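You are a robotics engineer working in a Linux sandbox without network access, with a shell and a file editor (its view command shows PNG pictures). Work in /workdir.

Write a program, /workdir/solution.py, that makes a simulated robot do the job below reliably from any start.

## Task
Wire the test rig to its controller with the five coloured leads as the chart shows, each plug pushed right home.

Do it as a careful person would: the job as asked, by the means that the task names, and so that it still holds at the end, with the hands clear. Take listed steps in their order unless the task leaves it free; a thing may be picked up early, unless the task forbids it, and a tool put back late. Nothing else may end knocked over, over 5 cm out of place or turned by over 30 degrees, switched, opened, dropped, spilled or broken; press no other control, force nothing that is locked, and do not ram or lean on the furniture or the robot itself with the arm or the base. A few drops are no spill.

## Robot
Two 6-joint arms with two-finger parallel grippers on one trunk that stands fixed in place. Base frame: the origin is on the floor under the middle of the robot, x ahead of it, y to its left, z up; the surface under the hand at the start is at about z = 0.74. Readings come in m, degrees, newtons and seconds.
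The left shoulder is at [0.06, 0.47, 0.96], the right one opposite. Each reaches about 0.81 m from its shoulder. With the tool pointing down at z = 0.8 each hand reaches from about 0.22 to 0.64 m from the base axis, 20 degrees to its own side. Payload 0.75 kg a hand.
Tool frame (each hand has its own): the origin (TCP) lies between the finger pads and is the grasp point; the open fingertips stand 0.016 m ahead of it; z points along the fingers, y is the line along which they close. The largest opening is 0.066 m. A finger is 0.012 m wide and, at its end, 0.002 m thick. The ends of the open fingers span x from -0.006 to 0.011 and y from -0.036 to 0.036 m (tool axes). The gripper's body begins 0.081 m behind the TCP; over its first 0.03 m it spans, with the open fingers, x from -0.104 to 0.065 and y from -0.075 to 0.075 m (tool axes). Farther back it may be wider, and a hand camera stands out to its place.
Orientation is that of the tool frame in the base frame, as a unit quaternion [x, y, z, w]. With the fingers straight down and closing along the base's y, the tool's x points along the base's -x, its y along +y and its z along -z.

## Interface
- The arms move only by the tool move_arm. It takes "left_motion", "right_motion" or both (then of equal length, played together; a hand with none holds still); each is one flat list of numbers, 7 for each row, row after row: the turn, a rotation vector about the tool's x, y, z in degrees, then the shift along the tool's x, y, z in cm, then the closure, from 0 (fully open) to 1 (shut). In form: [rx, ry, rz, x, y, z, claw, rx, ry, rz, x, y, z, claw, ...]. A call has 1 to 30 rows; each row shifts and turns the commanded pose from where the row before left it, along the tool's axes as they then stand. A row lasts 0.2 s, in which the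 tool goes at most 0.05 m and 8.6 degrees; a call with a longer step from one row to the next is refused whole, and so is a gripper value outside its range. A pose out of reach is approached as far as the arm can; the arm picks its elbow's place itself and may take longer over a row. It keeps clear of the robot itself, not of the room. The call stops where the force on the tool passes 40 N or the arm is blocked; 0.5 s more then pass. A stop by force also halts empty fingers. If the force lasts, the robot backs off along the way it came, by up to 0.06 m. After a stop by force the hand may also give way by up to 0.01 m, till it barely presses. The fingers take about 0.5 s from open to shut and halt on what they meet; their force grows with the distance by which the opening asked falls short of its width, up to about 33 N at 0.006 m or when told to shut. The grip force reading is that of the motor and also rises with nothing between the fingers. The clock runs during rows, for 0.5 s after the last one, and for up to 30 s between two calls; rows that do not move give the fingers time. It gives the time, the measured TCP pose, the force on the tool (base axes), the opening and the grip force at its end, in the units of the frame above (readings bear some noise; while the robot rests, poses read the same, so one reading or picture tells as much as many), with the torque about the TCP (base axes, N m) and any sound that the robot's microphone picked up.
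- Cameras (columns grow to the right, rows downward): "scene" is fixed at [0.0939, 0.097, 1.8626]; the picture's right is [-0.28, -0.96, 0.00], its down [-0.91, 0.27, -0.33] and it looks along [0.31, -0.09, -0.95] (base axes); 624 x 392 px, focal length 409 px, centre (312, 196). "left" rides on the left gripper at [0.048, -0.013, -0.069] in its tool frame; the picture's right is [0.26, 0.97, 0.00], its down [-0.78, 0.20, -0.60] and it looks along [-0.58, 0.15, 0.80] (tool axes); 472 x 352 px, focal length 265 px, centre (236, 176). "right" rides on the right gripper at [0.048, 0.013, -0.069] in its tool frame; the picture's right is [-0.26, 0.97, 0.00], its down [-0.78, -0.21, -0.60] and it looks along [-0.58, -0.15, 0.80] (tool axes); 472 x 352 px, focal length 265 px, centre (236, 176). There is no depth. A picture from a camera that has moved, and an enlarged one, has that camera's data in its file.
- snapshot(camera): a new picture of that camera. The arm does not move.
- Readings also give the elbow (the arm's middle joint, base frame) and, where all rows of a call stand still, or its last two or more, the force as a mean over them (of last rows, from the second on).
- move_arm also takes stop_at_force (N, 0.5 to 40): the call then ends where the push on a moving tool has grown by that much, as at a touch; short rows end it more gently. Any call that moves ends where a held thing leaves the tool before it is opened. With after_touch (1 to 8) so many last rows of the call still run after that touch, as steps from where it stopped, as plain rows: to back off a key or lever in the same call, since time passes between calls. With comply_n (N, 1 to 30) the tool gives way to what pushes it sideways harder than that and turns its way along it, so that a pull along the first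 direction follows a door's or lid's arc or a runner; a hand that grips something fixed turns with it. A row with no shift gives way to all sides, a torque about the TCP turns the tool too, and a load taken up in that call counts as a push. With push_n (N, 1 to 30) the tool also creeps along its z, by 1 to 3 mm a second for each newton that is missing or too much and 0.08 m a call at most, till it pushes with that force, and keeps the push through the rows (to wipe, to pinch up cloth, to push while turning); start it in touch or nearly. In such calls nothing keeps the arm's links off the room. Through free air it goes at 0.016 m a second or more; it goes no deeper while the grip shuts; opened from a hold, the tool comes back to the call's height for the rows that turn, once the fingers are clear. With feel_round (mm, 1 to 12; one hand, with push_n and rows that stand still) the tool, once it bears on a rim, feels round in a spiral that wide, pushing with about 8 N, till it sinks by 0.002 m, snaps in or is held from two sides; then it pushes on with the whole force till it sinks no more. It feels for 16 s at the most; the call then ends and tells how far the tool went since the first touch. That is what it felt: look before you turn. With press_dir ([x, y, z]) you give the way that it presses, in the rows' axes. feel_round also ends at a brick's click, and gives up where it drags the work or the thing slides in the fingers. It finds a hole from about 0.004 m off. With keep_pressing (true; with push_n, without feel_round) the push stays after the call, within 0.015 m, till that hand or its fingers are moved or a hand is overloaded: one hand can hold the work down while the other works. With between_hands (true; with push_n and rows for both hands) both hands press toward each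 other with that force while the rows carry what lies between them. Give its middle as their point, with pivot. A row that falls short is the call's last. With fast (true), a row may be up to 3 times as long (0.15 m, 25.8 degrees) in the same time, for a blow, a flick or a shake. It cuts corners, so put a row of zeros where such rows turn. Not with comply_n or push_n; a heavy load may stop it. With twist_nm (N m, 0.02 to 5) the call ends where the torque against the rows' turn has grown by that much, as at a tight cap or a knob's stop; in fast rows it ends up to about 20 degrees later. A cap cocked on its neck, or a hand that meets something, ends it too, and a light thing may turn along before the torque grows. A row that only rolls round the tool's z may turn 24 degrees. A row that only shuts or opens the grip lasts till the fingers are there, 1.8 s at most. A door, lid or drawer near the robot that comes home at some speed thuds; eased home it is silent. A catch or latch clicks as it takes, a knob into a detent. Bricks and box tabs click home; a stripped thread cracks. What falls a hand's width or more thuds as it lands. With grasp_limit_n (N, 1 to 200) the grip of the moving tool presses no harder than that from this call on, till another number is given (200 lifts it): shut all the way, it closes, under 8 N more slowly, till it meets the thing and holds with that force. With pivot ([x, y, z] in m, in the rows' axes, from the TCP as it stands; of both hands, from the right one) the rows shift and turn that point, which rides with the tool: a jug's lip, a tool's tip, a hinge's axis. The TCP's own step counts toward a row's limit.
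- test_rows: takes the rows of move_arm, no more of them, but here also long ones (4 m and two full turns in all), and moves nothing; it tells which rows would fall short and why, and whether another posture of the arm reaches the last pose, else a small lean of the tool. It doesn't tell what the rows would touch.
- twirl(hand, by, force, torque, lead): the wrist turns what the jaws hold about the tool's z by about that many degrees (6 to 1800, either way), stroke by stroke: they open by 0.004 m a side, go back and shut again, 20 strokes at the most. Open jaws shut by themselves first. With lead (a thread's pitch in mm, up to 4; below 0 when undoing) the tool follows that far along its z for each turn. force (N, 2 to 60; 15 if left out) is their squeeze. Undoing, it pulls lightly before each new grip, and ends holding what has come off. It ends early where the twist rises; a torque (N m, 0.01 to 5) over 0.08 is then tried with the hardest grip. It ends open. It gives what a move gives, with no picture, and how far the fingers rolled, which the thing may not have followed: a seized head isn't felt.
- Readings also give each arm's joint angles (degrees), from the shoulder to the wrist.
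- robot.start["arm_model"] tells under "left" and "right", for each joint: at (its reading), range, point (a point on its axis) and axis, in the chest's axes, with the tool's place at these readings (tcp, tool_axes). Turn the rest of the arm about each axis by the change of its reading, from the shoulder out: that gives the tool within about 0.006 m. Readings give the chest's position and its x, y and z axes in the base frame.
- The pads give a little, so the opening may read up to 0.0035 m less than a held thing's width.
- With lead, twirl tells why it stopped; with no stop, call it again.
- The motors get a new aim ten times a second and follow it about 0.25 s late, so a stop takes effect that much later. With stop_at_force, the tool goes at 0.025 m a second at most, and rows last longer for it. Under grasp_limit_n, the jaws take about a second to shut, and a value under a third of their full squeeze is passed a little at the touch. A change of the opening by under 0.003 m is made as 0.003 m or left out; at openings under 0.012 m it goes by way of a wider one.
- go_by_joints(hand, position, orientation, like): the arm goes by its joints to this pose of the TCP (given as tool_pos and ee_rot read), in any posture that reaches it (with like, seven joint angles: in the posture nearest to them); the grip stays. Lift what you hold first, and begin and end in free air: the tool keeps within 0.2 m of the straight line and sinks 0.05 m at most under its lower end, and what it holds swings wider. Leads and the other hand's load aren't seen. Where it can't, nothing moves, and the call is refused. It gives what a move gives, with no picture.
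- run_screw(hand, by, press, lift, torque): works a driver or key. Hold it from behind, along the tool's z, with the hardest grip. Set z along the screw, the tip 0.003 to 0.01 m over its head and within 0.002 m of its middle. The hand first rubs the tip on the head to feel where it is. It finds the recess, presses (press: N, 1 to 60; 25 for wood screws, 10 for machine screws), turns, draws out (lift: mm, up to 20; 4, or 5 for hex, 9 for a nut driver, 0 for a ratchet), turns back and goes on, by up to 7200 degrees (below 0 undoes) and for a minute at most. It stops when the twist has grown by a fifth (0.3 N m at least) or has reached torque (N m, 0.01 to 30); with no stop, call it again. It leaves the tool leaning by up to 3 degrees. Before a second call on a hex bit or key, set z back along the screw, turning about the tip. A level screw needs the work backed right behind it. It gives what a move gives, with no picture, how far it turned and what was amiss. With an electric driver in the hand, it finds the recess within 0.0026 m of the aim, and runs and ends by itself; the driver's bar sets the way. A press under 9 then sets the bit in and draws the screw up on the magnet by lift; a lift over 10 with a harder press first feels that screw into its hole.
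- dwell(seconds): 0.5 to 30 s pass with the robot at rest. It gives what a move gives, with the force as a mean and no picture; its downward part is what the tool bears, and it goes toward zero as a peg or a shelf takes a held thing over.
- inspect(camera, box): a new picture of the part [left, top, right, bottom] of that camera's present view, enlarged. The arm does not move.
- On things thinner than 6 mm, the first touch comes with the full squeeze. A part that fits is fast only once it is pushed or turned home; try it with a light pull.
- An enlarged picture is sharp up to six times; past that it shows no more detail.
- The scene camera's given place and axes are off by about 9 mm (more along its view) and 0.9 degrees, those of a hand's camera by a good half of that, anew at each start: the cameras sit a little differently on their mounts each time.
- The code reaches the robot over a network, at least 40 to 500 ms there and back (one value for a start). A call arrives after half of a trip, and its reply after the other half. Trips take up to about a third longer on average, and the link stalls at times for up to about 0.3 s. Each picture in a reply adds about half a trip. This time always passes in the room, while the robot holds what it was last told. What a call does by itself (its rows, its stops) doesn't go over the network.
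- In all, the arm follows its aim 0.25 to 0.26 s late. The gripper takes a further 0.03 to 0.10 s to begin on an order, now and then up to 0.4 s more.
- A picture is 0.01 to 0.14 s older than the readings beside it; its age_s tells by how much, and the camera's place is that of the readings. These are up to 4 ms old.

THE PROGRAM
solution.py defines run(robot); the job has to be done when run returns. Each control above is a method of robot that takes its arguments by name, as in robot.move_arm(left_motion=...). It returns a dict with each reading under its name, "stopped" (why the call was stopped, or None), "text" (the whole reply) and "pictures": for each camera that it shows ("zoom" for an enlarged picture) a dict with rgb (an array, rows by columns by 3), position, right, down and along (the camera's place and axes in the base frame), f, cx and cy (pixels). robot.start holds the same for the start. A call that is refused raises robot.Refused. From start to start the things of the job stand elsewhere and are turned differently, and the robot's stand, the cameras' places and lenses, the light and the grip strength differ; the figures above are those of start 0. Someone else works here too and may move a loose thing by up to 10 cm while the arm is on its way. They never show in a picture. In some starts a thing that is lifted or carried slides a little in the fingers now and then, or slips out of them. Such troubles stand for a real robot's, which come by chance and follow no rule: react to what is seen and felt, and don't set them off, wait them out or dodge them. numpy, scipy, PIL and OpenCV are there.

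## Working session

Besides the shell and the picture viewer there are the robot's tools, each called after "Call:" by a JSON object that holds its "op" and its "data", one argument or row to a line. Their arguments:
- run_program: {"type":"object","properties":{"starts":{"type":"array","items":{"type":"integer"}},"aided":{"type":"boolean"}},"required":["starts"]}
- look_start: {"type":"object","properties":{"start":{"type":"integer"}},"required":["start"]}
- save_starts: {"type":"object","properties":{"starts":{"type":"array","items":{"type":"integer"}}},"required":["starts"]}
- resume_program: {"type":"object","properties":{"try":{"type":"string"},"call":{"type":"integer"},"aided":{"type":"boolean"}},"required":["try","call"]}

Start 0 reads:
time_s: 0.0
left_tool_pos: [0.3295, 0.1309, 1.0297]
left_ee_rot: [0.0, 1.0, 0.005, -0.004]
left_ft_force: [-0.6, -1.1, 1.5]
left_moment: [0.02, 0.02, -0.06]
left_opening: 0.066
left_gripper_force: 0.1
left_joint angles: [51.5, 15.2, 0.0, 75.8, 0.0, 89.9, 51.5]
left_elbow: [0.145, 0.3637, 1.234]
right_tool_pos: [0.3694, -0.1966, 1.0301]
right_ee_rot: [-0.001, 1.0, -0.004, -0.004]
right_ft_force: [-0.2, 0.1, -1.4]
right_moment: [0.05, -0.02, -0.01]
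right_opening: 0.066
right_gripper_force: 0.0
right_joint angles: [41.5, 11.0, 0.0, 81.5, 0.0, 88.2, 41.4]
right_elbow: [0.147, -0.3933, 1.2428]
chest position: [-0.0002, -0.0, 0.96]
chest axes: [[1.0, 0.0, 0.0], [0.0, 1.0, 0.0], [0.0, 0.0, 1.0]]
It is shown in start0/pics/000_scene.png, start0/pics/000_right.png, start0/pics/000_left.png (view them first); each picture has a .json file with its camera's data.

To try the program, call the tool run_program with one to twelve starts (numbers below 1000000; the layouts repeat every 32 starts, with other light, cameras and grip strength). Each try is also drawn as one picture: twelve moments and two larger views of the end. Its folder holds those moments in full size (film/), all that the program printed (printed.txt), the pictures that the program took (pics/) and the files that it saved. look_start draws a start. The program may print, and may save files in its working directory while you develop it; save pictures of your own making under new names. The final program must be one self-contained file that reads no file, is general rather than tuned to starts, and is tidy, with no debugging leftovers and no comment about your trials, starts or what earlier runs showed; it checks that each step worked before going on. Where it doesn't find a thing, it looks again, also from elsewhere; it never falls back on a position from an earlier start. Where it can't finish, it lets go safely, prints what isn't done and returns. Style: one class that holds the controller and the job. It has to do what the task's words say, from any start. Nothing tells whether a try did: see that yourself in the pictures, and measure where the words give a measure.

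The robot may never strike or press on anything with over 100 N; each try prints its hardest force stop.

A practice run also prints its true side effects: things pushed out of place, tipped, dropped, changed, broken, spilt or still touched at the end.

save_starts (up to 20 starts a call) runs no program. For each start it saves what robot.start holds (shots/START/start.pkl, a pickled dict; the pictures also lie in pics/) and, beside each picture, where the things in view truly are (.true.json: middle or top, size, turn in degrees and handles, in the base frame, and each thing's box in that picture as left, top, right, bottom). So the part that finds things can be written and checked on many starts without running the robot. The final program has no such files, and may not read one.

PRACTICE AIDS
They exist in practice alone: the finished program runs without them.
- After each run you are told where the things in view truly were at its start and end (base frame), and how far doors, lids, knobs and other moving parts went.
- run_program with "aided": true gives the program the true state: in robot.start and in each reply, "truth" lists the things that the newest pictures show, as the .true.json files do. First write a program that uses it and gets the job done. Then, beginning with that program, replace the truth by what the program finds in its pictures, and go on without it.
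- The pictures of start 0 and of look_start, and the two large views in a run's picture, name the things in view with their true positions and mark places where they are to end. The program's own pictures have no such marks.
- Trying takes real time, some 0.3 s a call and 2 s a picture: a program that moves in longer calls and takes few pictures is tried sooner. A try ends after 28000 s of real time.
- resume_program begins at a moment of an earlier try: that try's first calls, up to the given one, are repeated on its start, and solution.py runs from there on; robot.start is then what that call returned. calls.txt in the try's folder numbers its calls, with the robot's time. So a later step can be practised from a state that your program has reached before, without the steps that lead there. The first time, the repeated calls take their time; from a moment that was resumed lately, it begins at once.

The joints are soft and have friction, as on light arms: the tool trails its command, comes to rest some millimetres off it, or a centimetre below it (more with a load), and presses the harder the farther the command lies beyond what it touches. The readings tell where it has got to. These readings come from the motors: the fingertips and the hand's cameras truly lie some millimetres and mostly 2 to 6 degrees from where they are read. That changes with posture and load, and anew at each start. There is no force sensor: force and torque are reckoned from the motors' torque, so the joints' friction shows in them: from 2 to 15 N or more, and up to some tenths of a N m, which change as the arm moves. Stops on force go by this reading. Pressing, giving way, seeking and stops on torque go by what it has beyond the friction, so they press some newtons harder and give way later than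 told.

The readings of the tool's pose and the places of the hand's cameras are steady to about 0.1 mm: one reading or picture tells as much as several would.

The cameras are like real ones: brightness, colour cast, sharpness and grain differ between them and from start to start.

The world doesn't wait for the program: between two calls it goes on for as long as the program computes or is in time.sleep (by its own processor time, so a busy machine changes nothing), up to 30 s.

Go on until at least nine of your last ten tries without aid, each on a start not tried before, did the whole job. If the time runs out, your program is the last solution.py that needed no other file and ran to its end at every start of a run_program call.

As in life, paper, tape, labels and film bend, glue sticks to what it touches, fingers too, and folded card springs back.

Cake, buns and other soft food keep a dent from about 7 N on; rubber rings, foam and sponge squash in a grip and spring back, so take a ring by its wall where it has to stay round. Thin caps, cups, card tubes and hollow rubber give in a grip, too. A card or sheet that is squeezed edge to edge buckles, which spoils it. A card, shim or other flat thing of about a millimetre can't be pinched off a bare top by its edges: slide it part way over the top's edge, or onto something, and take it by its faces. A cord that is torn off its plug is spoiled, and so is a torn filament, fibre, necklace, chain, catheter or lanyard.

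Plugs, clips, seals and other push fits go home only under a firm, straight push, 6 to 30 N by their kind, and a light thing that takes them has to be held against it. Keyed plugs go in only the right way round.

```bash
cd /workdir; ls -laR . | head -50; cat start0/pics/*.json; nproc; free -g
```

```text
.:
total 16
drwxr-xr-x  4 agent agent 4096 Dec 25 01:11 .
drwxr-xr-x 22 root  root  4096 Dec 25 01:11 ..
drwxr-xr-x  2 agent agent 4096 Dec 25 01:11 pics
drwxr-xr-x  3 agent agent 4096 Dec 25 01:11 start0

./pics:
total 8
drwxr-xr-x 2 agent agent 4096 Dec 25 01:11 .
drwxr-xr-x 4 agent agent 4096 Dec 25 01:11 ..

./start0:
total 12
drwxr-xr-x 3 agent agent 4096 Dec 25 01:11 .
drwxr-xr-x 4 agent agent 4096 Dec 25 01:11 ..
drwxr-xr-x 2 agent agent 4096 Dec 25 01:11 pics

./start0/pics:
total 944
drwxr-xr-x 2 agent agent   4096 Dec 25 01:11 .
drwxr-xr-x 3 agent agent   4096 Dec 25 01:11 ..
-rw-r--r-- 1 agent agent    198 Jan  1  1970 000_left.json
-rw-r--r-- 1 agent agent 268531 Jan  1  1970 000_left.png
-rw-r--r-- 1 agent agent    201 Jan  1  1970 000_right.json
-rw-r--r-- 1 agent agent 267292 Jan  1  1970 000_right.png
-rw-r--r-- 1 agent agent    196 Jan  1  1970 000_scene.json
-rw-r--r-- 1 agent agent 405342 Jan  1  1970 000_scene.png
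{"position": [0.2826, 0.1187, 1.0977], "right": [-0.2549, 0.9669, 0.0124], "down": [0.7821, 0.1987, 0.5906], "along": [0.5686, 0.1602, -0.8069], "f": 264.6, "cx": 236.0, "cy": 176.0, "age_s": 0.094}{"position": [0.3215, -0.1833, 1.1012], "right": [0.2552, 0.9668, -0.0127], "down": [0.7831, -0.1989, 0.5893], "along": [0.5672, -0.1603, -0.8078], "f": 264.6, "cx": 236.0, "cy": 176.0, "age_s": 0.092}{"position": [0.0939, 0.097, 1.8626], "right": [-0.2814, -0.9596, 0.0], "down": [-0.907, 0.266, -0.3264], "along": [0.3132, -0.0919, -0.9452], "f": 409.1, "cx": 312.0, "cy": 196.0, "age_s": 0.104}2
               total        used        free      shared  buff/cache   available
Mem:               3           0           3           0           0           3
Swap:              0           0           0
```

View /workdir/start0/pics/000_scene.png

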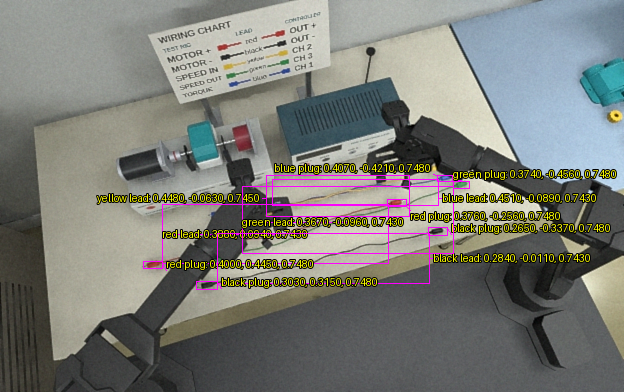

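View /workdir/start0/pics/000_right.png

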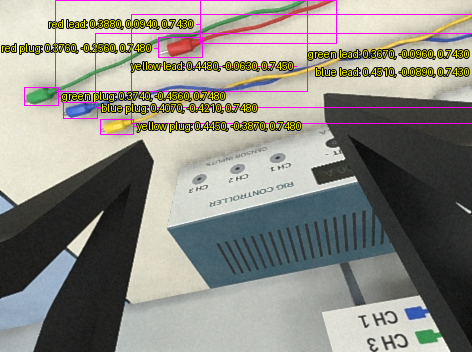

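View /workdir/start0/pics/000_left.png

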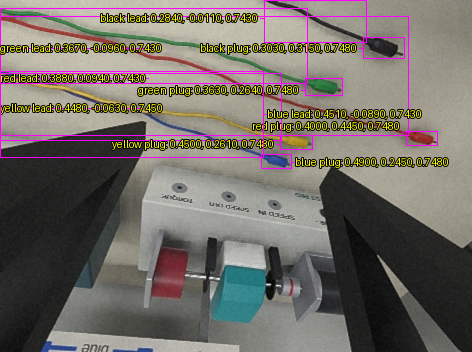

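Call:
{"op": "save_starts", "data": {
  "starts": [0,1,2,3,4,5,6,7,8,9,10,11,12,13,14,15,16,17,18,19]
}}

```text
shots/0: start.pkl, pics/000_scene.true.json, pics/000_right.true.json, pics/000_left.true.json
shots/1: start.pkl, pics/000_scene.true.json, pics/000_right.true.json, pics/000_left.true.json
shots/2: start.pkl, pics/000_scene.true.json, pics/000_right.true.json, pics/000_left.true.json
shots/3: start.pkl, pics/000_scene.true.json, pics/000_right.true.json, pics/000_left.true.json
shots/4: start.pkl, pics/000_scene.true.json, pics/000_right.true.json, pics/000_left.true.json
shots/5: start.pkl, pics/000_scene.true.json, pics/000_right.true.json, pics/000_left.true.json
shots/6: start.pkl, pics/000_scene.true.json, pics/000_right.true.json, pics/000_left.true.json
shots/7: start.pkl, pics/000_scene.true.json, pics/000_right.true.json, pics/000_left.true.json
shots/8: start.pkl, pics/000_scene.true.json, pics/000_right.true.json, pics/000_left.true.json
shots/9: start.pkl, pics/000_scene.true.json, pics/000_right.true.json, pics/000_left.true.json
shots/10: start.pkl, pics/000_scene.true.json, pics/000_right.true.json, pics/000_left.true.json
shots/11: start.pkl, pics/000_scene.true.json, pics/000_right.true.json, pics/000_left.true.json
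shots/12: start.pkl, pics/000_scene.true.json, pics/000_right.true.json, pics/000_left.true.json
shots/13: start.pkl, pics/000_scene.true.json, pics/000_right.true.json, pics/000_left.true.json
shots/14: start.pkl, pics/000_scene.true.json, pics/000_right.true.json, pics/000_left.true.json
shots/15: start.pkl, pics/000_scene.true.json, pics/000_right.true.json, pics/000_left.true.json
shots/16: start.pkl, pics/000_scene.true.json, pics/000_right.true.json, pics/000_left.true.json
shots/17: start.pkl, pics/000_scene.true.json, pics/000_right.true.json, pics/000_left.true.json
shots/18: start.pkl, pics/000_scene.true.json, pics/000_right.true.json, pics/000_left.true.json
shots/19: start.pkl, pics/000_scene.true.json, pics/000_right.true.json, pics/000_left.true.json
```

Call:
{"op": "look_start", "data": {
  "start": 1
}}

```text
time_s: 0.0
left_tool_pos: [0.3268, 0.1372, 1.0515]
left_ee_rot: [0.001, 1.0, 0.005, -0.004]
left_ft_force: [0.6, 1.0, -0.7]
left_moment: [0.03, -0.02, 0.0]
left_opening: 0.0661
left_gripper_force: 0.1
left_joint angles: [51.3, 13.8, 0.0, 73.6, 0.0, 93.4, 51.2]
left_elbow: [0.1409, 0.3691, 1.2371]
right_tool_pos: [0.3328, -0.1184, 1.0299]
right_ee_rot: [-0.001, 1.0, -0.004, -0.004]
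right_ft_force: [0.1, -0.5, -0.3]
right_moment: [-0.03, 0.03, 0.04]
right_opening: 0.0661
right_gripper_force: 0.1
right_joint angles: [52.1, 17.5, 0.0, 72.2, 0.2, 90.9, 52.0]
right_elbow: [0.1499, -0.354, 1.228]
chest position: [-0.0001, 0.0001, 0.9601]
chest axes: [[1.0, 0.0, 0.0], [0.0, 1.0, 0.0], [0.0, 0.0, 1.0]]
pictures: runs/002_start1/pics/000_scene.png, runs/002_start1/pics/000_right.png, runs/002_start1/pics/000_left.png
```

```bash
cd /workdir; ls shots/0 shots/0/pics; cat shots/0/pics/000_scene.true.json; echo; python3 -c "
import pickle,pprint
d=pickle.load(open('shots/0/start.pkl','rb'))
for k,v in d.items():
    if k=='pictures':
        for c,p in v.items(): print(c,{a:(b if a!='rgb' else b.shape) for a,b in p.items()})
    else: print(k); pprint.pprint(v,width=200)
"; python3 -V; pip list 2>/dev/null
```

```text
shots/0:
pics
start.pkl

shots/0/pics:
000_left.json
000_left.png
000_left.true.json
000_right.json
000_right.png
000_right.true.json
000_scene.json
000_scene.png
000_scene.true.json
{"time_s": 0.0, "things": [{"name": "red lead", "centre": [0.388, 0.094, 0.743], "corners": [[0.399, 0.419, 0.748], [0.377, -0.23, 0.748], [0.377, -0.23, 0.748], [0.399, 0.419, 0.748]], "top_z": 0.748, "box": [162, 204, 388, 263]}, {"name": "red plug", "centre": [0.4, 0.445, 0.748], "size": [0.016, 0.016, 0.055], "yaw": -1.0, "tilt": 90, "foot_top_z": [0.739, 0.756], "box": [143, 261, 162, 268]}, {"name": "red plug", "centre": [0.376, -0.256, 0.748], "size": [0.016, 0.016, 0.055], "yaw": -1.0, "tilt": 90, "foot_top_z": [0.739, 0.756], "box": [387, 199, 406, 206]}, {"name": "black lead", "centre": [0.284, -0.011, 0.743], "corners": [[0.301, 0.289, 0.748], [0.266, -0.312, 0.748], [0.266, -0.312, 0.748], [0.301, 0.289, 0.748]], "top_z": 0.748, "box": [217, 233, 429, 283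]}, {"name": "black plug", "centre": [0.303, 0.315, 0.748], "size": [0.016, 0.016, 0.055], "yaw": -2.0, "tilt": 90, "foot_top_z": [0.739, 0.756], "box": [196, 281, 217, 289]}, {"name": "black plug", "centre": [0.265, -0.337, 0.748], "size": [0.016, 0.016, 0.055], "yaw": -2.0, "tilt": 90, "foot_top_z": [0.739, 0.756], "box": [428, 227, 447, 235]}, {"name": "yellow lead", "centre": [0.448, -0.063, 0.745], "corners": [[0.451, 0.238, 0.748], [0.451, 0.238, 0.748], [0.445, -0.364, 0.748], [0.445, -0.364, 0.748]], "top_z": 0.748, "box": [266, 175, 409, 216]}, {"name": "yellow plug", "centre": [0.45, 0.261, 0.748], "size": [0.016, 0.016, 0.05], "yaw": 2.0, "tilt": 90, "foot_top_z": [0.739, 0.757]}, {"name": "yellow plug", "centre": [0.445, -0.387, 0.748], "size": [0.016, 0.016, 0.05], "yaw": 179.0, "tilt": 90, "foot_top_z": [0.738, 0.758]}, {"name": "green lead", "centre": [0.367, -0.096, 0.743], "corners": [[0.364, 0.241, 0.748], [0.364, 0.241, 0.748], [0.374, -0.433, 0.748], [0.374, -0.433, 0.748]], "top_z": 0.748, "box": [242, 186, 453, 253]}, {"name": "green plug", "centre": [0.363, 0.264, 0.748], "size": [0.016, 0.016, 0.05], "yaw": 2.0, "tilt": 90, "foot_top_z": [0.739, 0.756]}, {"name": "green plug", "centre": [0.374, -0.456, 0.748], "size": [0.016, 0.016, 0.05], "yaw": 2.0, "tilt": 90, "foot_top_z": [0.739, 0.756], "box": [453, 181, 469, 188]}, {"name": "blue lead", "centre": [0.451, -0.089, 0.743], "corners": [[0.487, 0.222, 0.748], [0.409, -0.398, 0.748], [0.409, -0.398, 0.748], [0.487, 0.222, 0.748]], "top_z": 0.748, "box": [272, 179, 438, 205]}, {"name": "blue plug", "centre": [0.49, 0.245, 0.748], "size": [0.016, 0.016, 0.05], "yaw": -6.0, "tilt": 90, "foot_top_z": [0.739, 0.756]}, {"name": "blue plug", "centre": [0.407, -0.421, 0.748], "size": [0.016, 0.016, 0.05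], "yaw": 177.0, "tilt": 90, "foot_top_z": [0.738, 0.758], "box": [437, 175, 452, 181]}]}
stopped
None
text
('time_s: 0.0\n'
 'left_tool_pos: [0.3295, 0.1309, 1.0297]\n'
 'left_ee_rot: [0.0, 1.0, 0.005, -0.004]\n'
 'left_ft_force: [-0.6, -1.1, 1.5]\n'
 'left_moment: [0.02, 0.02, -0.06]\n'
 'left_opening: 0.066\n'
 'left_gripper_force: 0.1\n'
 'left_joint angles: [51.5, 15.2, 0.0, 75.8, 0.0, 89.9, 51.5]\n'
 'left_elbow: [0.145, 0.3637, 1.234]\n'
 'right_tool_pos: [0.3694, -0.1966, 1.0301]\n'
 'right_ee_rot: [-0.001, 1.0, -0.004, -0.004]\n'
 'right_ft_force: [-0.2, 0.1, -1.4]\n'
 'right_moment: [0.05, -0.02, -0.01]\n'
 'right_opening: 0.066\n'
 'right_gripper_force: 0.0\n'
 'right_joint angles: [41.5, 11.0, 0.0, 81.5, 0.0, 88.2, 41.4]\n'
 'right_elbow: [0.147, -0.3933, 1.2428]\n'
 'chest position: [-0.0002, -0.0, 0.96]\n'
 'chest axes: [[1.0, 0.0, 0.0], [0.0, 1.0, 0.0], [0.0, 0.0, 1.0]]')
time_s
0.0
left_tool_pos
[0.3295, 0.1309, 1.0297]
left_ee_rot
[0.0, 1.0, 0.005, -0.004]
left_ft_force
[-0.6, -1.1, 1.5]
left_moment
[0.02, 0.02, -0.06]
left_opening
0.066
left_gripper_force
0.1
left_joint angles
[51.5, 15.2, 0.0, 75.8, 0.0, 89.9, 51.5]
left_elbow
[0.145, 0.3637, 1.234]
right_tool_pos
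[0.3694, -0.1966, 1.0301]
right_ee_rot
[-0.001, 1.0, -0.004, -0.004]
right_ft_force
[-0.2, 0.1, -1.4]
right_moment
[0.05, -0.02, -0.01]
right_opening
0.066
right_gripper_force
0.0
right_joint angles
[41.5, 11.0, 0.0, 81.5, 0.0, 88.2, 41.4]
right_elbow
[0.147, -0.3933, 1.2428]
chest position
[-0.0002, -0.0, 0.96]
chest axes
[[1.0, 0.0, 0.0], [0.0, 1.0, 0.0], [0.0, 0.0, 1.0]]
scene {'position': array([0.0939, 0.097 , 1.8626]), 'right': array([-0.2814, -0.9596,  0.    ]), 'down': array([-0.907 ,  0.266 , -0.3264]), 'along': array([ 0.3132, -0.0919, -0.9452]), 'f': 409.1, 'cx': 312.0, 'cy': 196.0, 'age_s': 0.104, 'rgb': (392, 624, 3)}
right {'position': array([ 0.3215, -0.1833,  1.1012]), 'right': array([ 0.2552,  0.9668, -0.0127]), 'down': array([ 0.7831, -0.1989,  0.5893]), 'along': array([ 0.5672, -0.1603, -0.8078]), 'f': 264.6, 'cx': 236.0, 'cy': 176.0, 'age_s': 0.092, 'rgb': (352, 472, 3)}
left {'position': array([0.2826, 0.1187, 1.0977]), 'right': array([-0.2549,  0.9669,  0.0124]), 'down': array([0.7821, 0.1987, 0.5906]), 'along': array([ 0.5686,  0.1602, -0.8069]), 'f': 264.6, 'cx': 236.0, 'cy': 176.0, 'age_s': 0.094, 'rgb': (352, 472, 3)}
arm_model
{'left': {'at': [51.53, 15.15, 0.0, 75.77, -0.01, 89.86, 51.45],
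          'axis': [[0.0, 0.0, -1.0], [0.783, 0.6221, 0.0], [0.0, 0.0, 0.0], [0.783, 0.6221, 0.0], [-0.622, 0.7829, 0.0161], [0.783, 0.6221, 0.0002], [0.0083, -0.0107, 0.9999]],
          'point': [[0.06, 0.47, -0.048], [0.06, 0.47, 0.0], [0.06, 0.47, 0.0], [0.1445, 0.3636, 0.274], [0.2689, 0.207, 0.2708], [0.3311, 0.1287, 0.2692], [0.3303, 0.1299, 0.1645]],
          'range': [[-175.0, 175.0], [-104.0, 70.0], [0.0, 0.0], [2.0, 178.0], [-175.0, 175.0], [-105.0, 126.0], [-175.0, 175.0]],
          'slides': [False, False, False, False, False, False, False],
          'tcp': [0.3295, 0.1309, 0.0695],
          'tool_axes': [[-1.0, 0.0006, 0.0075], [0.0007, 0.9999, 0.0107], [-0.0075, 0.0107, -0.9999]]},
 'right': {'at': [41.51, 11.01, 0.0, 81.54, -0.02, 88.23, 41.38],
           'axis': [[0.0, 0.0, 1.0], [-0.6627, 0.7489, 0.0], [0.0, 0.0, 0.0], [-0.6627, 0.7489, 0.0], [0.7481, 0.6621, -0.0445], [-0.6627, 0.7489, -0.0003], [-0.01, -0.0093, -0.9999]],
           'point': [[0.06, -0.47, -0.0481], [0.06, -0.47, 0.0], [0.06, -0.47, 0.0], [0.1467, -0.3933, 0.2831], [0.2963, -0.2609, 0.2742], [0.3711, -0.1947, 0.2698], [0.3701, -0.1957, 0.165]],
           'range': [[-175.0, 175.0], [-104.0, 70.0], [0.0, 0.0], [2.0, 178.0], [-175.0, 175.0], [-105.0, 126.0], [-175.0, 175.0]],
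           'slides': [False, False, False, False, False, False, False],
           'tcp': [0.3692, -0.1965, 0.07],
           'tool_axes': [[-1.0, -0.0013, 0.0092], [-0.0014, 1.0, -0.0092], [-0.0092, -0.0093, -0.9999]]}}
Python 3.13.15
```

View /workdir/runs/002_start1/pics/000_scene.png

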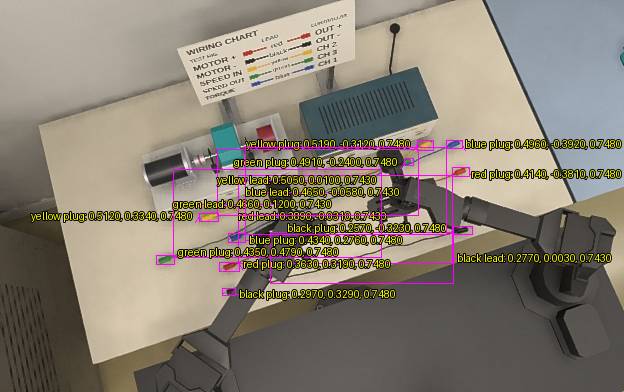

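```bash
cd /workdir; mkdir -p v; cat > sheet.py <<'E'
import pickle,numpy as np,cv2,sys
from PIL import Image
ims=[]
for s in range(20):
    d=pickle.load(open(f'shots/{s}/start.pkl','rb'))
    ims.append(d['pictures']['scene']['rgb'])
for k in range(0,18,6):
    g=np.vstack([np.hstack(ims[k+i:k+i+2]) for i in (0,2,4)])
    Image.fromarray(g).save(f'v/sheet{k}.png')
E
python3 sheet.py; python3 -c "import cv2,scipy,numpy,PIL;print(cv2.__version__,scipy.__version__,numpy.__version__,PIL.__version__)"; fc-list | head; find / -name "*.ttf" 2>/dev/null | head
```

```text
4.12.0 1.16.1 2.3.5 12.3.0
```

View /workdir/v/sheet0.png

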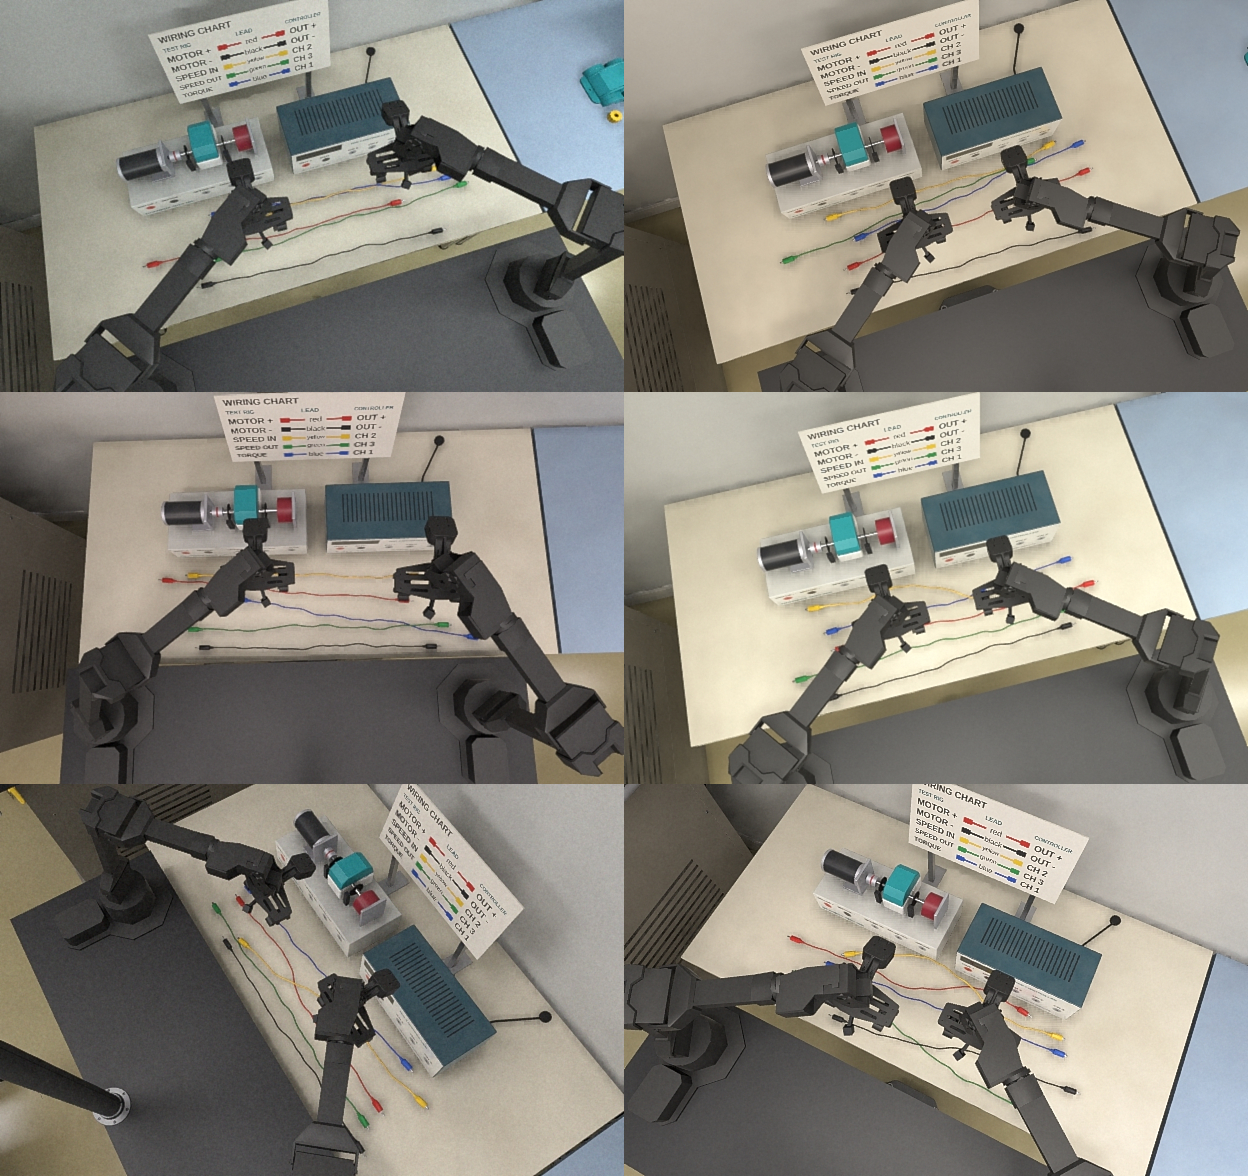

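View /workdir/v/sheet6.png

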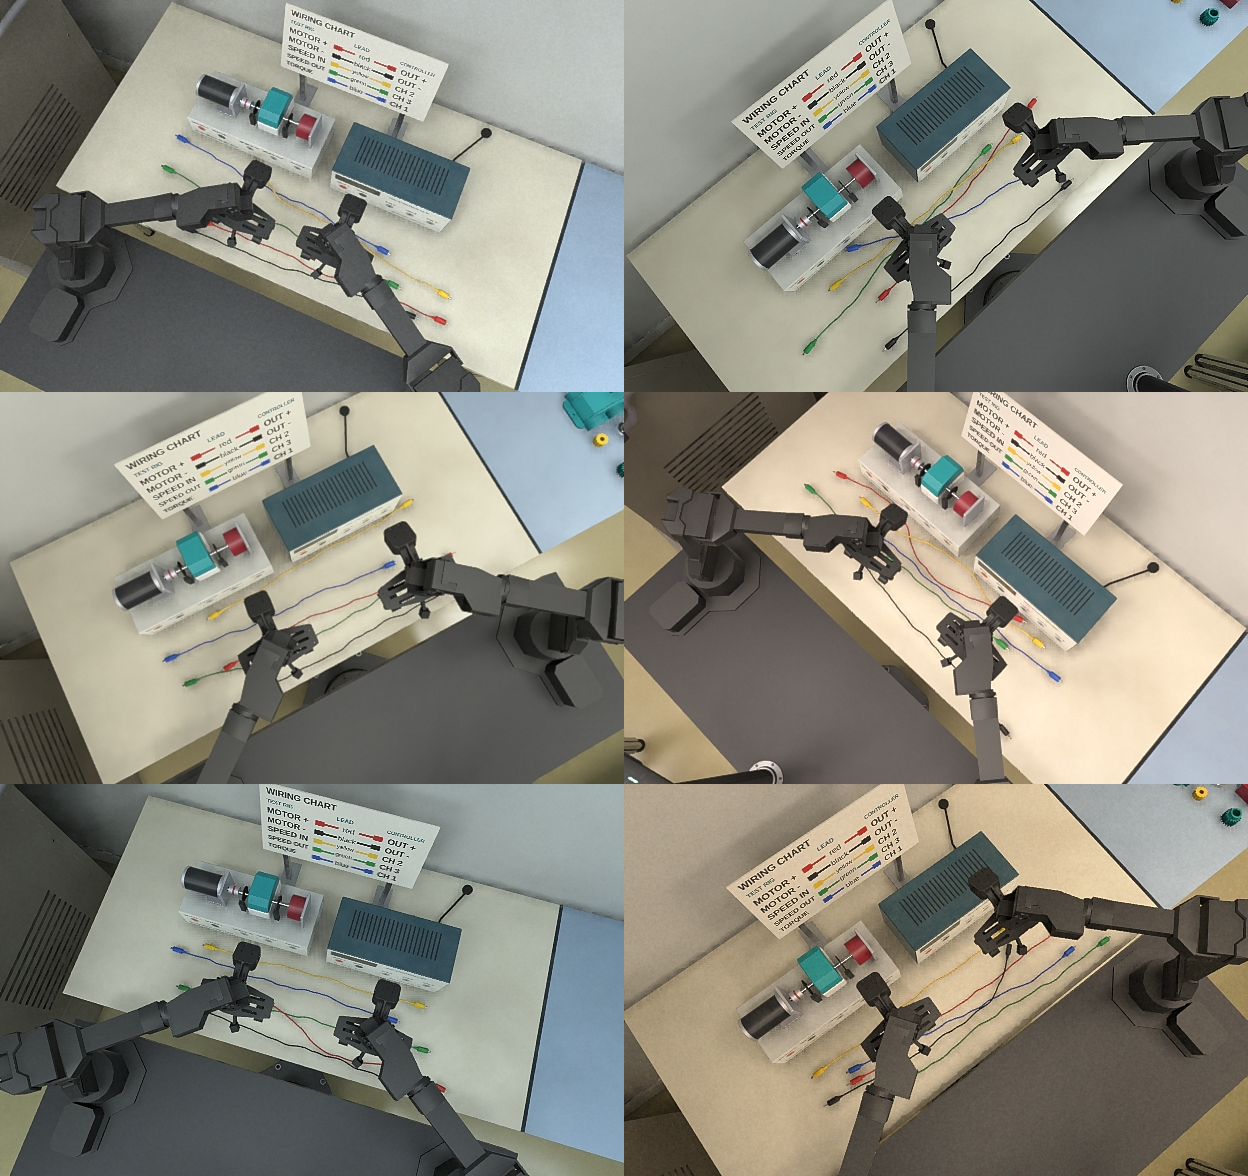

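Call:
{"op": "save_starts", "data": {
  "starts": [20,21,22,23,24,25,26,27,28,29,30,31]
}}

```text
shots/20: start.pkl, pics/000_scene.true.json, pics/000_right.true.json, pics/000_left.true.json
shots/21: start.pkl, pics/000_scene.true.json, pics/000_right.true.json, pics/000_left.true.json
shots/22: start.pkl, pics/000_scene.true.json, pics/000_right.true.json, pics/000_left.true.json
shots/23: start.pkl, pics/000_scene.true.json, pics/000_right.true.json, pics/000_left.true.json
shots/24: start.pkl, pics/000_scene.true.json, pics/000_right.true.json, pics/000_left.true.json
shots/25: start.pkl, pics/000_scene.true.json, pics/000_right.true.json, pics/000_left.true.json
shots/26: start.pkl, pics/000_scene.true.json, pics/000_right.true.json, pics/000_left.true.json
shots/27: start.pkl, pics/000_scene.true.json, pics/000_right.true.json, pics/000_left.true.json
shots/28: start.pkl, pics/000_scene.true.json, pics/000_right.true.json, pics/000_left.true.json
shots/29: start.pkl, pics/000_scene.true.json, pics/000_right.true.json, pics/000_left.true.json
shots/30: start.pkl, pics/000_scene.true.json, pics/000_right.true.json, pics/000_left.true.json
shots/31: start.pkl, pics/000_scene.true.json, pics/000_right.true.json, pics/000_left.true.json
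```

```bash
cd /workdir; cat > sheet2.py <<'E'
import pickle,numpy as np,cv2,sys,json
from PIL import Image
def rect(p,z=0.745,x0=0.15,x1=0.95,y0=-0.65,y1=0.65,res=0.003):
    xs=np.arange(x1,x0,-res); ys=np.arange(y1,y0,-res)
    X,Y=np.meshgrid(xs,ys,indexing='ij')
    P=np.stack([X,Y,np.full_like(X,z)],-1)-p['position']
    d=P@p['along']; u=p['cx']+p['f']*(P@p['right'])/d; v=p['cy']+p['f']*(P@p['down'])/d
    return cv2.remap(p['rgb'],u.astype('f4')-.5,v.astype('f4')-.5,cv2.INTER_CUBIC)
ims=[]
for s in range(32):
    d=pickle.load(open(f'shots/{s}/start.pkl','rb'))
    im=rect(d['pictures']['scene'],x1=1.1).copy(); cv2.putText(im,str(s),(5,20),0,0.6,(255,0,0),2); ims.append(im)
    t=json.load(open(f'shots/{s}/pics/000_scene.true.json'))
    print(s,np.round(d['pictures']['scene']['position'],2),d['pictures']['scene']['f'],d['pictures']['left']['f'],' | '.join(f"{x['name'][:3]} {x['centre'][0]:.2f} {x['centre'][1]:.2f} {x['yaw']:.0f}" for x in t['things'] if 'plug' in x['name']), set(x['name'] for x in t['things'] if 'plug' not in x['name'] and 'lead' not in x['name']))
for k in (0,16):
    g=np.vstack([np.hstack(ims[k+i:k+i+4]) for i in (0,4,8,12)])
    Image.fromarray(g).save(f'v/rect{k}.png')
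E
python3 sheet2.py
```

```text
0 [0.09 0.1  1.86] 409.1 264.6 red 0.40 0.45 -1 | red 0.38 -0.26 -1 | bla 0.30 0.32 -2 | bla 0.27 -0.34 -2 | yel 0.45 0.26 2 | yel 0.45 -0.39 179 | gre 0.36 0.26 2 | gre 0.37 -0.46 2 | blu 0.49 0.24 -6 | blu 0.41 -0.42 177 set()
1 [0.14 0.15 2.23] 538.5 264.6 red 0.36 0.32 5 | red 0.41 -0.38 5 | bla 0.30 0.33 -3 | bla 0.26 -0.32 -3 | yel 0.51 0.33 0 | yel 0.52 -0.31 12 | gre 0.43 0.48 5 | gre 0.49 -0.24 -7 | blu 0.43 0.28 7 | blu 0.50 -0.39 6 set()
2 [ 0.19 -0.06  1.91] 404.9 264.6 red 0.42 0.38 -5 | red 0.35 -0.32 -5 | bla 0.23 0.26 0 | bla 0.21 -0.39 0 | yel 0.44 0.30 -1 | yel 0.42 -0.35 -1 | gre 0.28 0.30 0 | gre 0.27 -0.42 -12 | blu 0.36 0.15 -10 | blu 0.23 -0.51 -10 set()
3 [0.07 0.09 2.19] 538.5 264.6 red 0.39 0.30 2 | red 0.40 -0.40 2 | bla 0.27 0.35 4 | bla 0.30 -0.30 4 | yel 0.51 0.35 -3 | yel 0.44 -0.27 13 | gre 0.33 0.42 2 | gre 0.35 -0.30 2 | blu 0.44 0.32 5 | blu 0.48 -0.35 5 set()
4 [ 0.1  -0.42  2.12] 538.5 264.6 red 0.33 0.37 4 | red 0.34 -0.32 3 | bla 0.23 0.27 2 | bla 0.24 -0.38 2 | yel 0.27 0.25 16 | yel 0.43 -0.37 13 | gre 0.26 0.39 3 | gre 0.29 -0.33 3 | blu 0.37 0.39 9 | blu 0.46 -0.27 9 set()
5 [ 0.16 -0.12  1.86] 419.9 264.6 red 0.42 0.46 5 | red 0.51 -0.22 -6 | bla 0.27 0.23 5 | bla 0.37 -0.41 9 | yel 0.45 0.29 34 | yel 0.49 -0.33 -173 | gre 0.33 0.39 -3 | gre 0.27 -0.32 -4 | blu 0.40 0.32 5 | blu 0.45 -0.35 5 set()
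6 [ 0.04 -0.14  2.21] 538.5 264.6 red 0.31 0.28 2 | red 0.32 -0.42 2 | bla 0.27 0.32 3 | bla 0.30 -0.34 3 | yel 0.52 0.23 145 | yel 0.39 -0.40 -7 | gre 0.40 0.45 -3 | gre 0.35 -0.27 -3 | blu 0.51 0.46 -5 | blu 0.43 -0.21 -5 set()
7 [0.3  0.23 1.92] 429.7 264.6 red 0.38 0.33 2 | red 0.50 -0.36 10 | bla 0.27 0.40 0 | bla 0.26 -0.25 0 | yel 0.48 0.41 -3 | yel 0.45 -0.24 -5 | gre 0.41 0.56 8 | gre 0.49 -0.16 4 | blu 0.53 0.31 153 | blu 0.33 -0.33 -8 set()
8 [0.31 0.07 1.88] 400.4 264.6 red 0.36 0.29 4 | red 0.35 -0.41 3 | bla 0.27 0.28 1 | bla 0.26 -0.37 1 | yel 0.51 0.27 4 | yel 0.54 -0.38 7 | gre 0.38 0.41 -5 | gre 0.33 -0.31 -6 | blu 0.46 0.43 -3 | blu 0.41 -0.24 -3 set()
9 [ 0.16 -0.24  2.2 ] 538.2 264.6 red 0.50 0.49 17 | red 0.53 -0.18 7 | bla 0.35 0.30 -6 | bla 0.28 -0.35 -6 | yel 0.49 0.37 1 | yel 0.51 -0.26 6 | gre 0.41 0.53 3 | gre 0.44 -0.19 4 | blu 0.43 0.32 7 | blu 0.47 -0.35 6 set()
10 [ 0.25 -0.04  1.89] 396.3 264.6 red 0.41 0.27 168 | red 0.28 -0.41 -10 | bla 0.30 0.33 -3 | bla 0.26 -0.32 -3 | yel 0.49 0.35 2 | yel 0.49 -0.30 2 | gre 0.35 0.38 2 | gre 0.37 -0.34 3 | blu 0.45 0.44 -1 | blu 0.43 -0.23 -1 set()
11 [0.25 0.08 1.89] 416.6 264.6 red 0.34 0.27 -8 | red 0.33 -0.43 2 | bla 0.34 0.35 172 | bla 0.37 -0.28 39 | yel 0.42 0.34 2 | yel 0.42 -0.31 1 | gre 0.23 -0.50 -1 | blu 0.37 0.26 -9 | blu 0.26 -0.40 4 set()
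12 [ 0.19 -0.28  1.84] 390.9 264.6 red 0.45 0.27 -1 | red 0.43 -0.43 -2 | bla 0.22 0.33 1 | bla 0.21 -0.33 1 | yel 0.39 0.30 -163 | yel 0.47 -0.34 17 | gre 0.28 0.29 6 | gre 0.34 -0.43 6 | blu 0.42 0.41 -1 | blu 0.39 -0.26 -1 set()
13 [ 0.08 -0.13  2.23] 538.5 264.6 red 0.36 0.30 -4 | red 0.37 -0.40 3 | bla 0.26 0.23 2 | bla 0.27 -0.42 2 | yel 0.41 0.29 3 | yel 0.43 -0.35 3 | gre 0.36 0.47 -6 | gre 0.28 -0.25 -5 | blu 0.39 0.37 -2 | blu 0.36 -0.30 -17 set()
14 [ 0.09 -0.54  1.74] 402.9 264.6 red 0.41 0.42 4 | red 0.47 -0.28 3 | bla 0.23 0.16 10 | bla 0.33 -0.48 10 | yel 0.46 0.18 0 | yel 0.43 -0.46 -1 | gre 0.33 0.32 -2 | gre 0.29 -0.40 1 | blu 0.44 0.27 -7 | blu 0.36 -0.40 -5 set()
15 [ 0.25 -0.05  1.9 ] 381.5 264.6 red 0.39 0.45 5 | red 0.43 -0.25 5 | bla 0.23 0.35 3 | bla 0.26 -0.30 14 | yel 0.40 0.21 5 | yel 0.33 -0.43 -5 | gre 0.31 0.34 -3 | gre 0.24 -0.37 2 | blu 0.36 0.33 2 | blu 0.40 -0.34 -1 set()
16 [0.13 0.09 1.89] 410.7 264.6 red 0.38 0.44 9 | red 0.46 -0.25 1 | bla 0.22 0.33 0 | bla 0.21 -0.32 0 | yel 0.46 0.21 -13 | yel 0.33 -0.43 -10 | gre 0.28 0.27 1 | gre 0.28 -0.45 1 | blu 0.37 0.35 0 | blu 0.36 -0.32 -5 set()
17 [0.27 0.04 1.92] 404.3 264.6 red 0.48 0.28 2 | red 0.49 -0.42 2 | bla 0.40 0.47 2 | bla 0.40 -0.18 2 | yel 0.52 0.36 0 | yel 0.50 -0.28 0 | gre 0.28 0.40 4 | gre 0.32 -0.32 4 | blu 0.41 0.36 5 | blu 0.45 -0.31 5 set()
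18 [ 0.27 -0.07  1.88] 417.0 264.6 red 0.40 0.29 -2 | red 0.35 -0.41 -2 | bla 0.28 0.42 3 | bla 0.30 -0.23 3 | yel 0.49 0.30 1 | yel 0.49 -0.35 1 | gre 0.32 0.42 3 | gre 0.34 -0.30 3 | blu 0.43 0.44 2 | blu 0.44 -0.23 2 set()
19 [-0.01  0.03  2.2 ] 538.5 264.6 red 0.21 0.16 3 | red 0.28 -0.54 8 | bla 0.24 0.29 5 | bla 0.23 -0.36 17 | yel 0.43 0.33 0 | yel 0.42 -0.32 0 | gre 0.29 0.29 4 | gre 0.33 -0.43 4 | blu 0.35 0.16 0 | blu 0.34 -0.51 0 set()
20 [ 0.15 -0.12  2.2 ] 538.5 264.6 red 0.37 0.35 3 | red 0.39 -0.35 3 | bla 0.36 0.27 -166 | bla 0.31 -0.36 21 | yel 0.48 0.39 -1 | yel 0.47 -0.26 -1 | gre 0.33 0.45 167 | gre 0.33 -0.21 -42 | blu 0.41 0.43 3 | blu 0.43 -0.24 3 set()
21 [0.   0.03 2.19] 538.5 264.6 red 0.33 0.33 1 | red 0.32 -0.37 1 | bla 0.23 0.24 1 | bla 0.23 -0.41 1 | yel 0.41 0.35 16 | yel 0.38 -0.26 -4 | gre 0.28 0.27 0 | gre 0.27 -0.45 0 | blu 0.38 0.19 -3 | blu 0.47 -0.45 -2 set()
22 [ 0.11 -0.39  2.14] 538.5 264.6 red 0.46 0.32 -6 | red 0.38 -0.37 -5 | bla 0.24 0.45 6 | bla 0.30 -0.20 6 | yel 0.36 0.31 0 | yel 0.44 -0.33 9 | gre 0.21 0.36 5 | gre 0.26 -0.36 5 | blu 0.34 0.40 -3 | blu 0.36 -0.28 2 set()
23 [ 0.28 -0.29  1.85] 372.4 264.6 red 0.37 0.28 -8 | red 0.26 -0.41 -7 | bla 0.28 0.31 -4 | bla 0.38 -0.33 8 | yel 0.44 0.28 -1 | yel 0.42 -0.37 1 | gre 0.31 0.42 2 | gre 0.31 -0.28 -170 | blu 0.38 0.40 -177 | blu 0.50 -0.25 31 set()
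24 [0.22 0.16 1.91] 416.5 264.6 red 0.44 0.32 -7 | red 0.35 -0.37 -6 | bla 0.24 0.48 0 | bla 0.22 -0.17 0 | yel 0.47 0.47 0 | yel 0.46 -0.18 0 | gre 0.32 0.54 4 | gre 0.35 -0.18 4 | blu 0.36 0.36 4 | blu 0.40 -0.30 -15 set()
25 [ 0.24 -0.16  1.87] 430.8 264.6 red 0.32 0.26 5 | red 0.33 -0.43 8 | bla 0.25 0.39 1 | bla 0.25 -0.27 1 | yel 0.44 0.33 2 | yel 0.46 -0.32 2 | gre 0.27 0.28 -171 | gre 0.36 -0.43 7 | blu 0.37 0.35 3 | blu 0.39 -0.33 3 set()
26 [0.29 0.07 1.87] 380.6 264.6 red 0.39 0.25 42 | red 0.37 -0.40 165 | bla 0.36 0.32 1 | bla 0.37 -0.33 1 | yel 0.50 0.38 4 | yel 0.50 -0.27 1 | gre 0.32 0.33 2 | gre 0.43 -0.38 16 | blu 0.46 0.41 -2 | blu 0.43 -0.26 -8 set()
27 [0.32 0.02 1.88] 381.6 264.6 red 0.39 0.36 11 | red 0.51 -0.33 4 | bla 0.29 0.38 9 | bla 0.38 -0.27 9 | yel 0.46 0.46 4 | yel 0.51 -0.18 5 | gre 0.33 0.43 5 | gre 0.28 -0.28 -2 | blu 0.51 0.30 7 | blu 0.44 -0.36 -173 set()
28 [ 0.   -0.26  2.18] 538.5 264.6 red 0.34 0.45 10 | red 0.45 -0.23 8 | bla 0.23 0.32 0 | bla 0.22 -0.33 0 | yel 0.42 0.27 1 | yel 0.41 -0.37 3 | gre 0.29 0.29 12 | gre 0.35 -0.42 7 | blu 0.30 0.33 22 | blu 0.35 -0.34 1 set()
29 [ 0.29 -0.32  1.85] 425.7 264.6 red 0.47 0.47 -4 | red 0.36 -0.22 168 | bla 0.30 0.36 1 | bla 0.30 -0.29 1 | yel 0.49 0.24 3 | yel 0.51 -0.41 3 | gre 0.40 0.49 6 | gre 0.39 -0.21 -28 | blu 0.40 0.28 4 | blu 0.45 -0.39 5 set()
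30 [ 0.03 -0.09  2.21] 538.5 264.6 red 0.30 0.25 -4 | red 0.34 -0.44 2 | bla 0.23 0.30 0 | bla 0.21 -0.35 0 | yel 0.47 0.25 -3 | yel 0.43 -0.40 -3 | gre 0.38 0.41 -6 | gre 0.29 -0.30 -6 | blu 0.46 0.38 -4 | blu 0.40 -0.29 -4 set()
31 [ 0.01 -0.01  2.21] 538.5 264.6 red 0.33 0.31 0 | red 0.32 -0.39 0 | bla 0.24 0.29 -1 | bla 0.22 -0.36 -1 | yel 0.42 0.19 2 | yel 0.44 -0.46 2 | gre 0.31 0.40 1 | gre 0.30 -0.32 0 | blu 0.40 0.19 -45 | blu 0.26 -0.44 -2 set()
```

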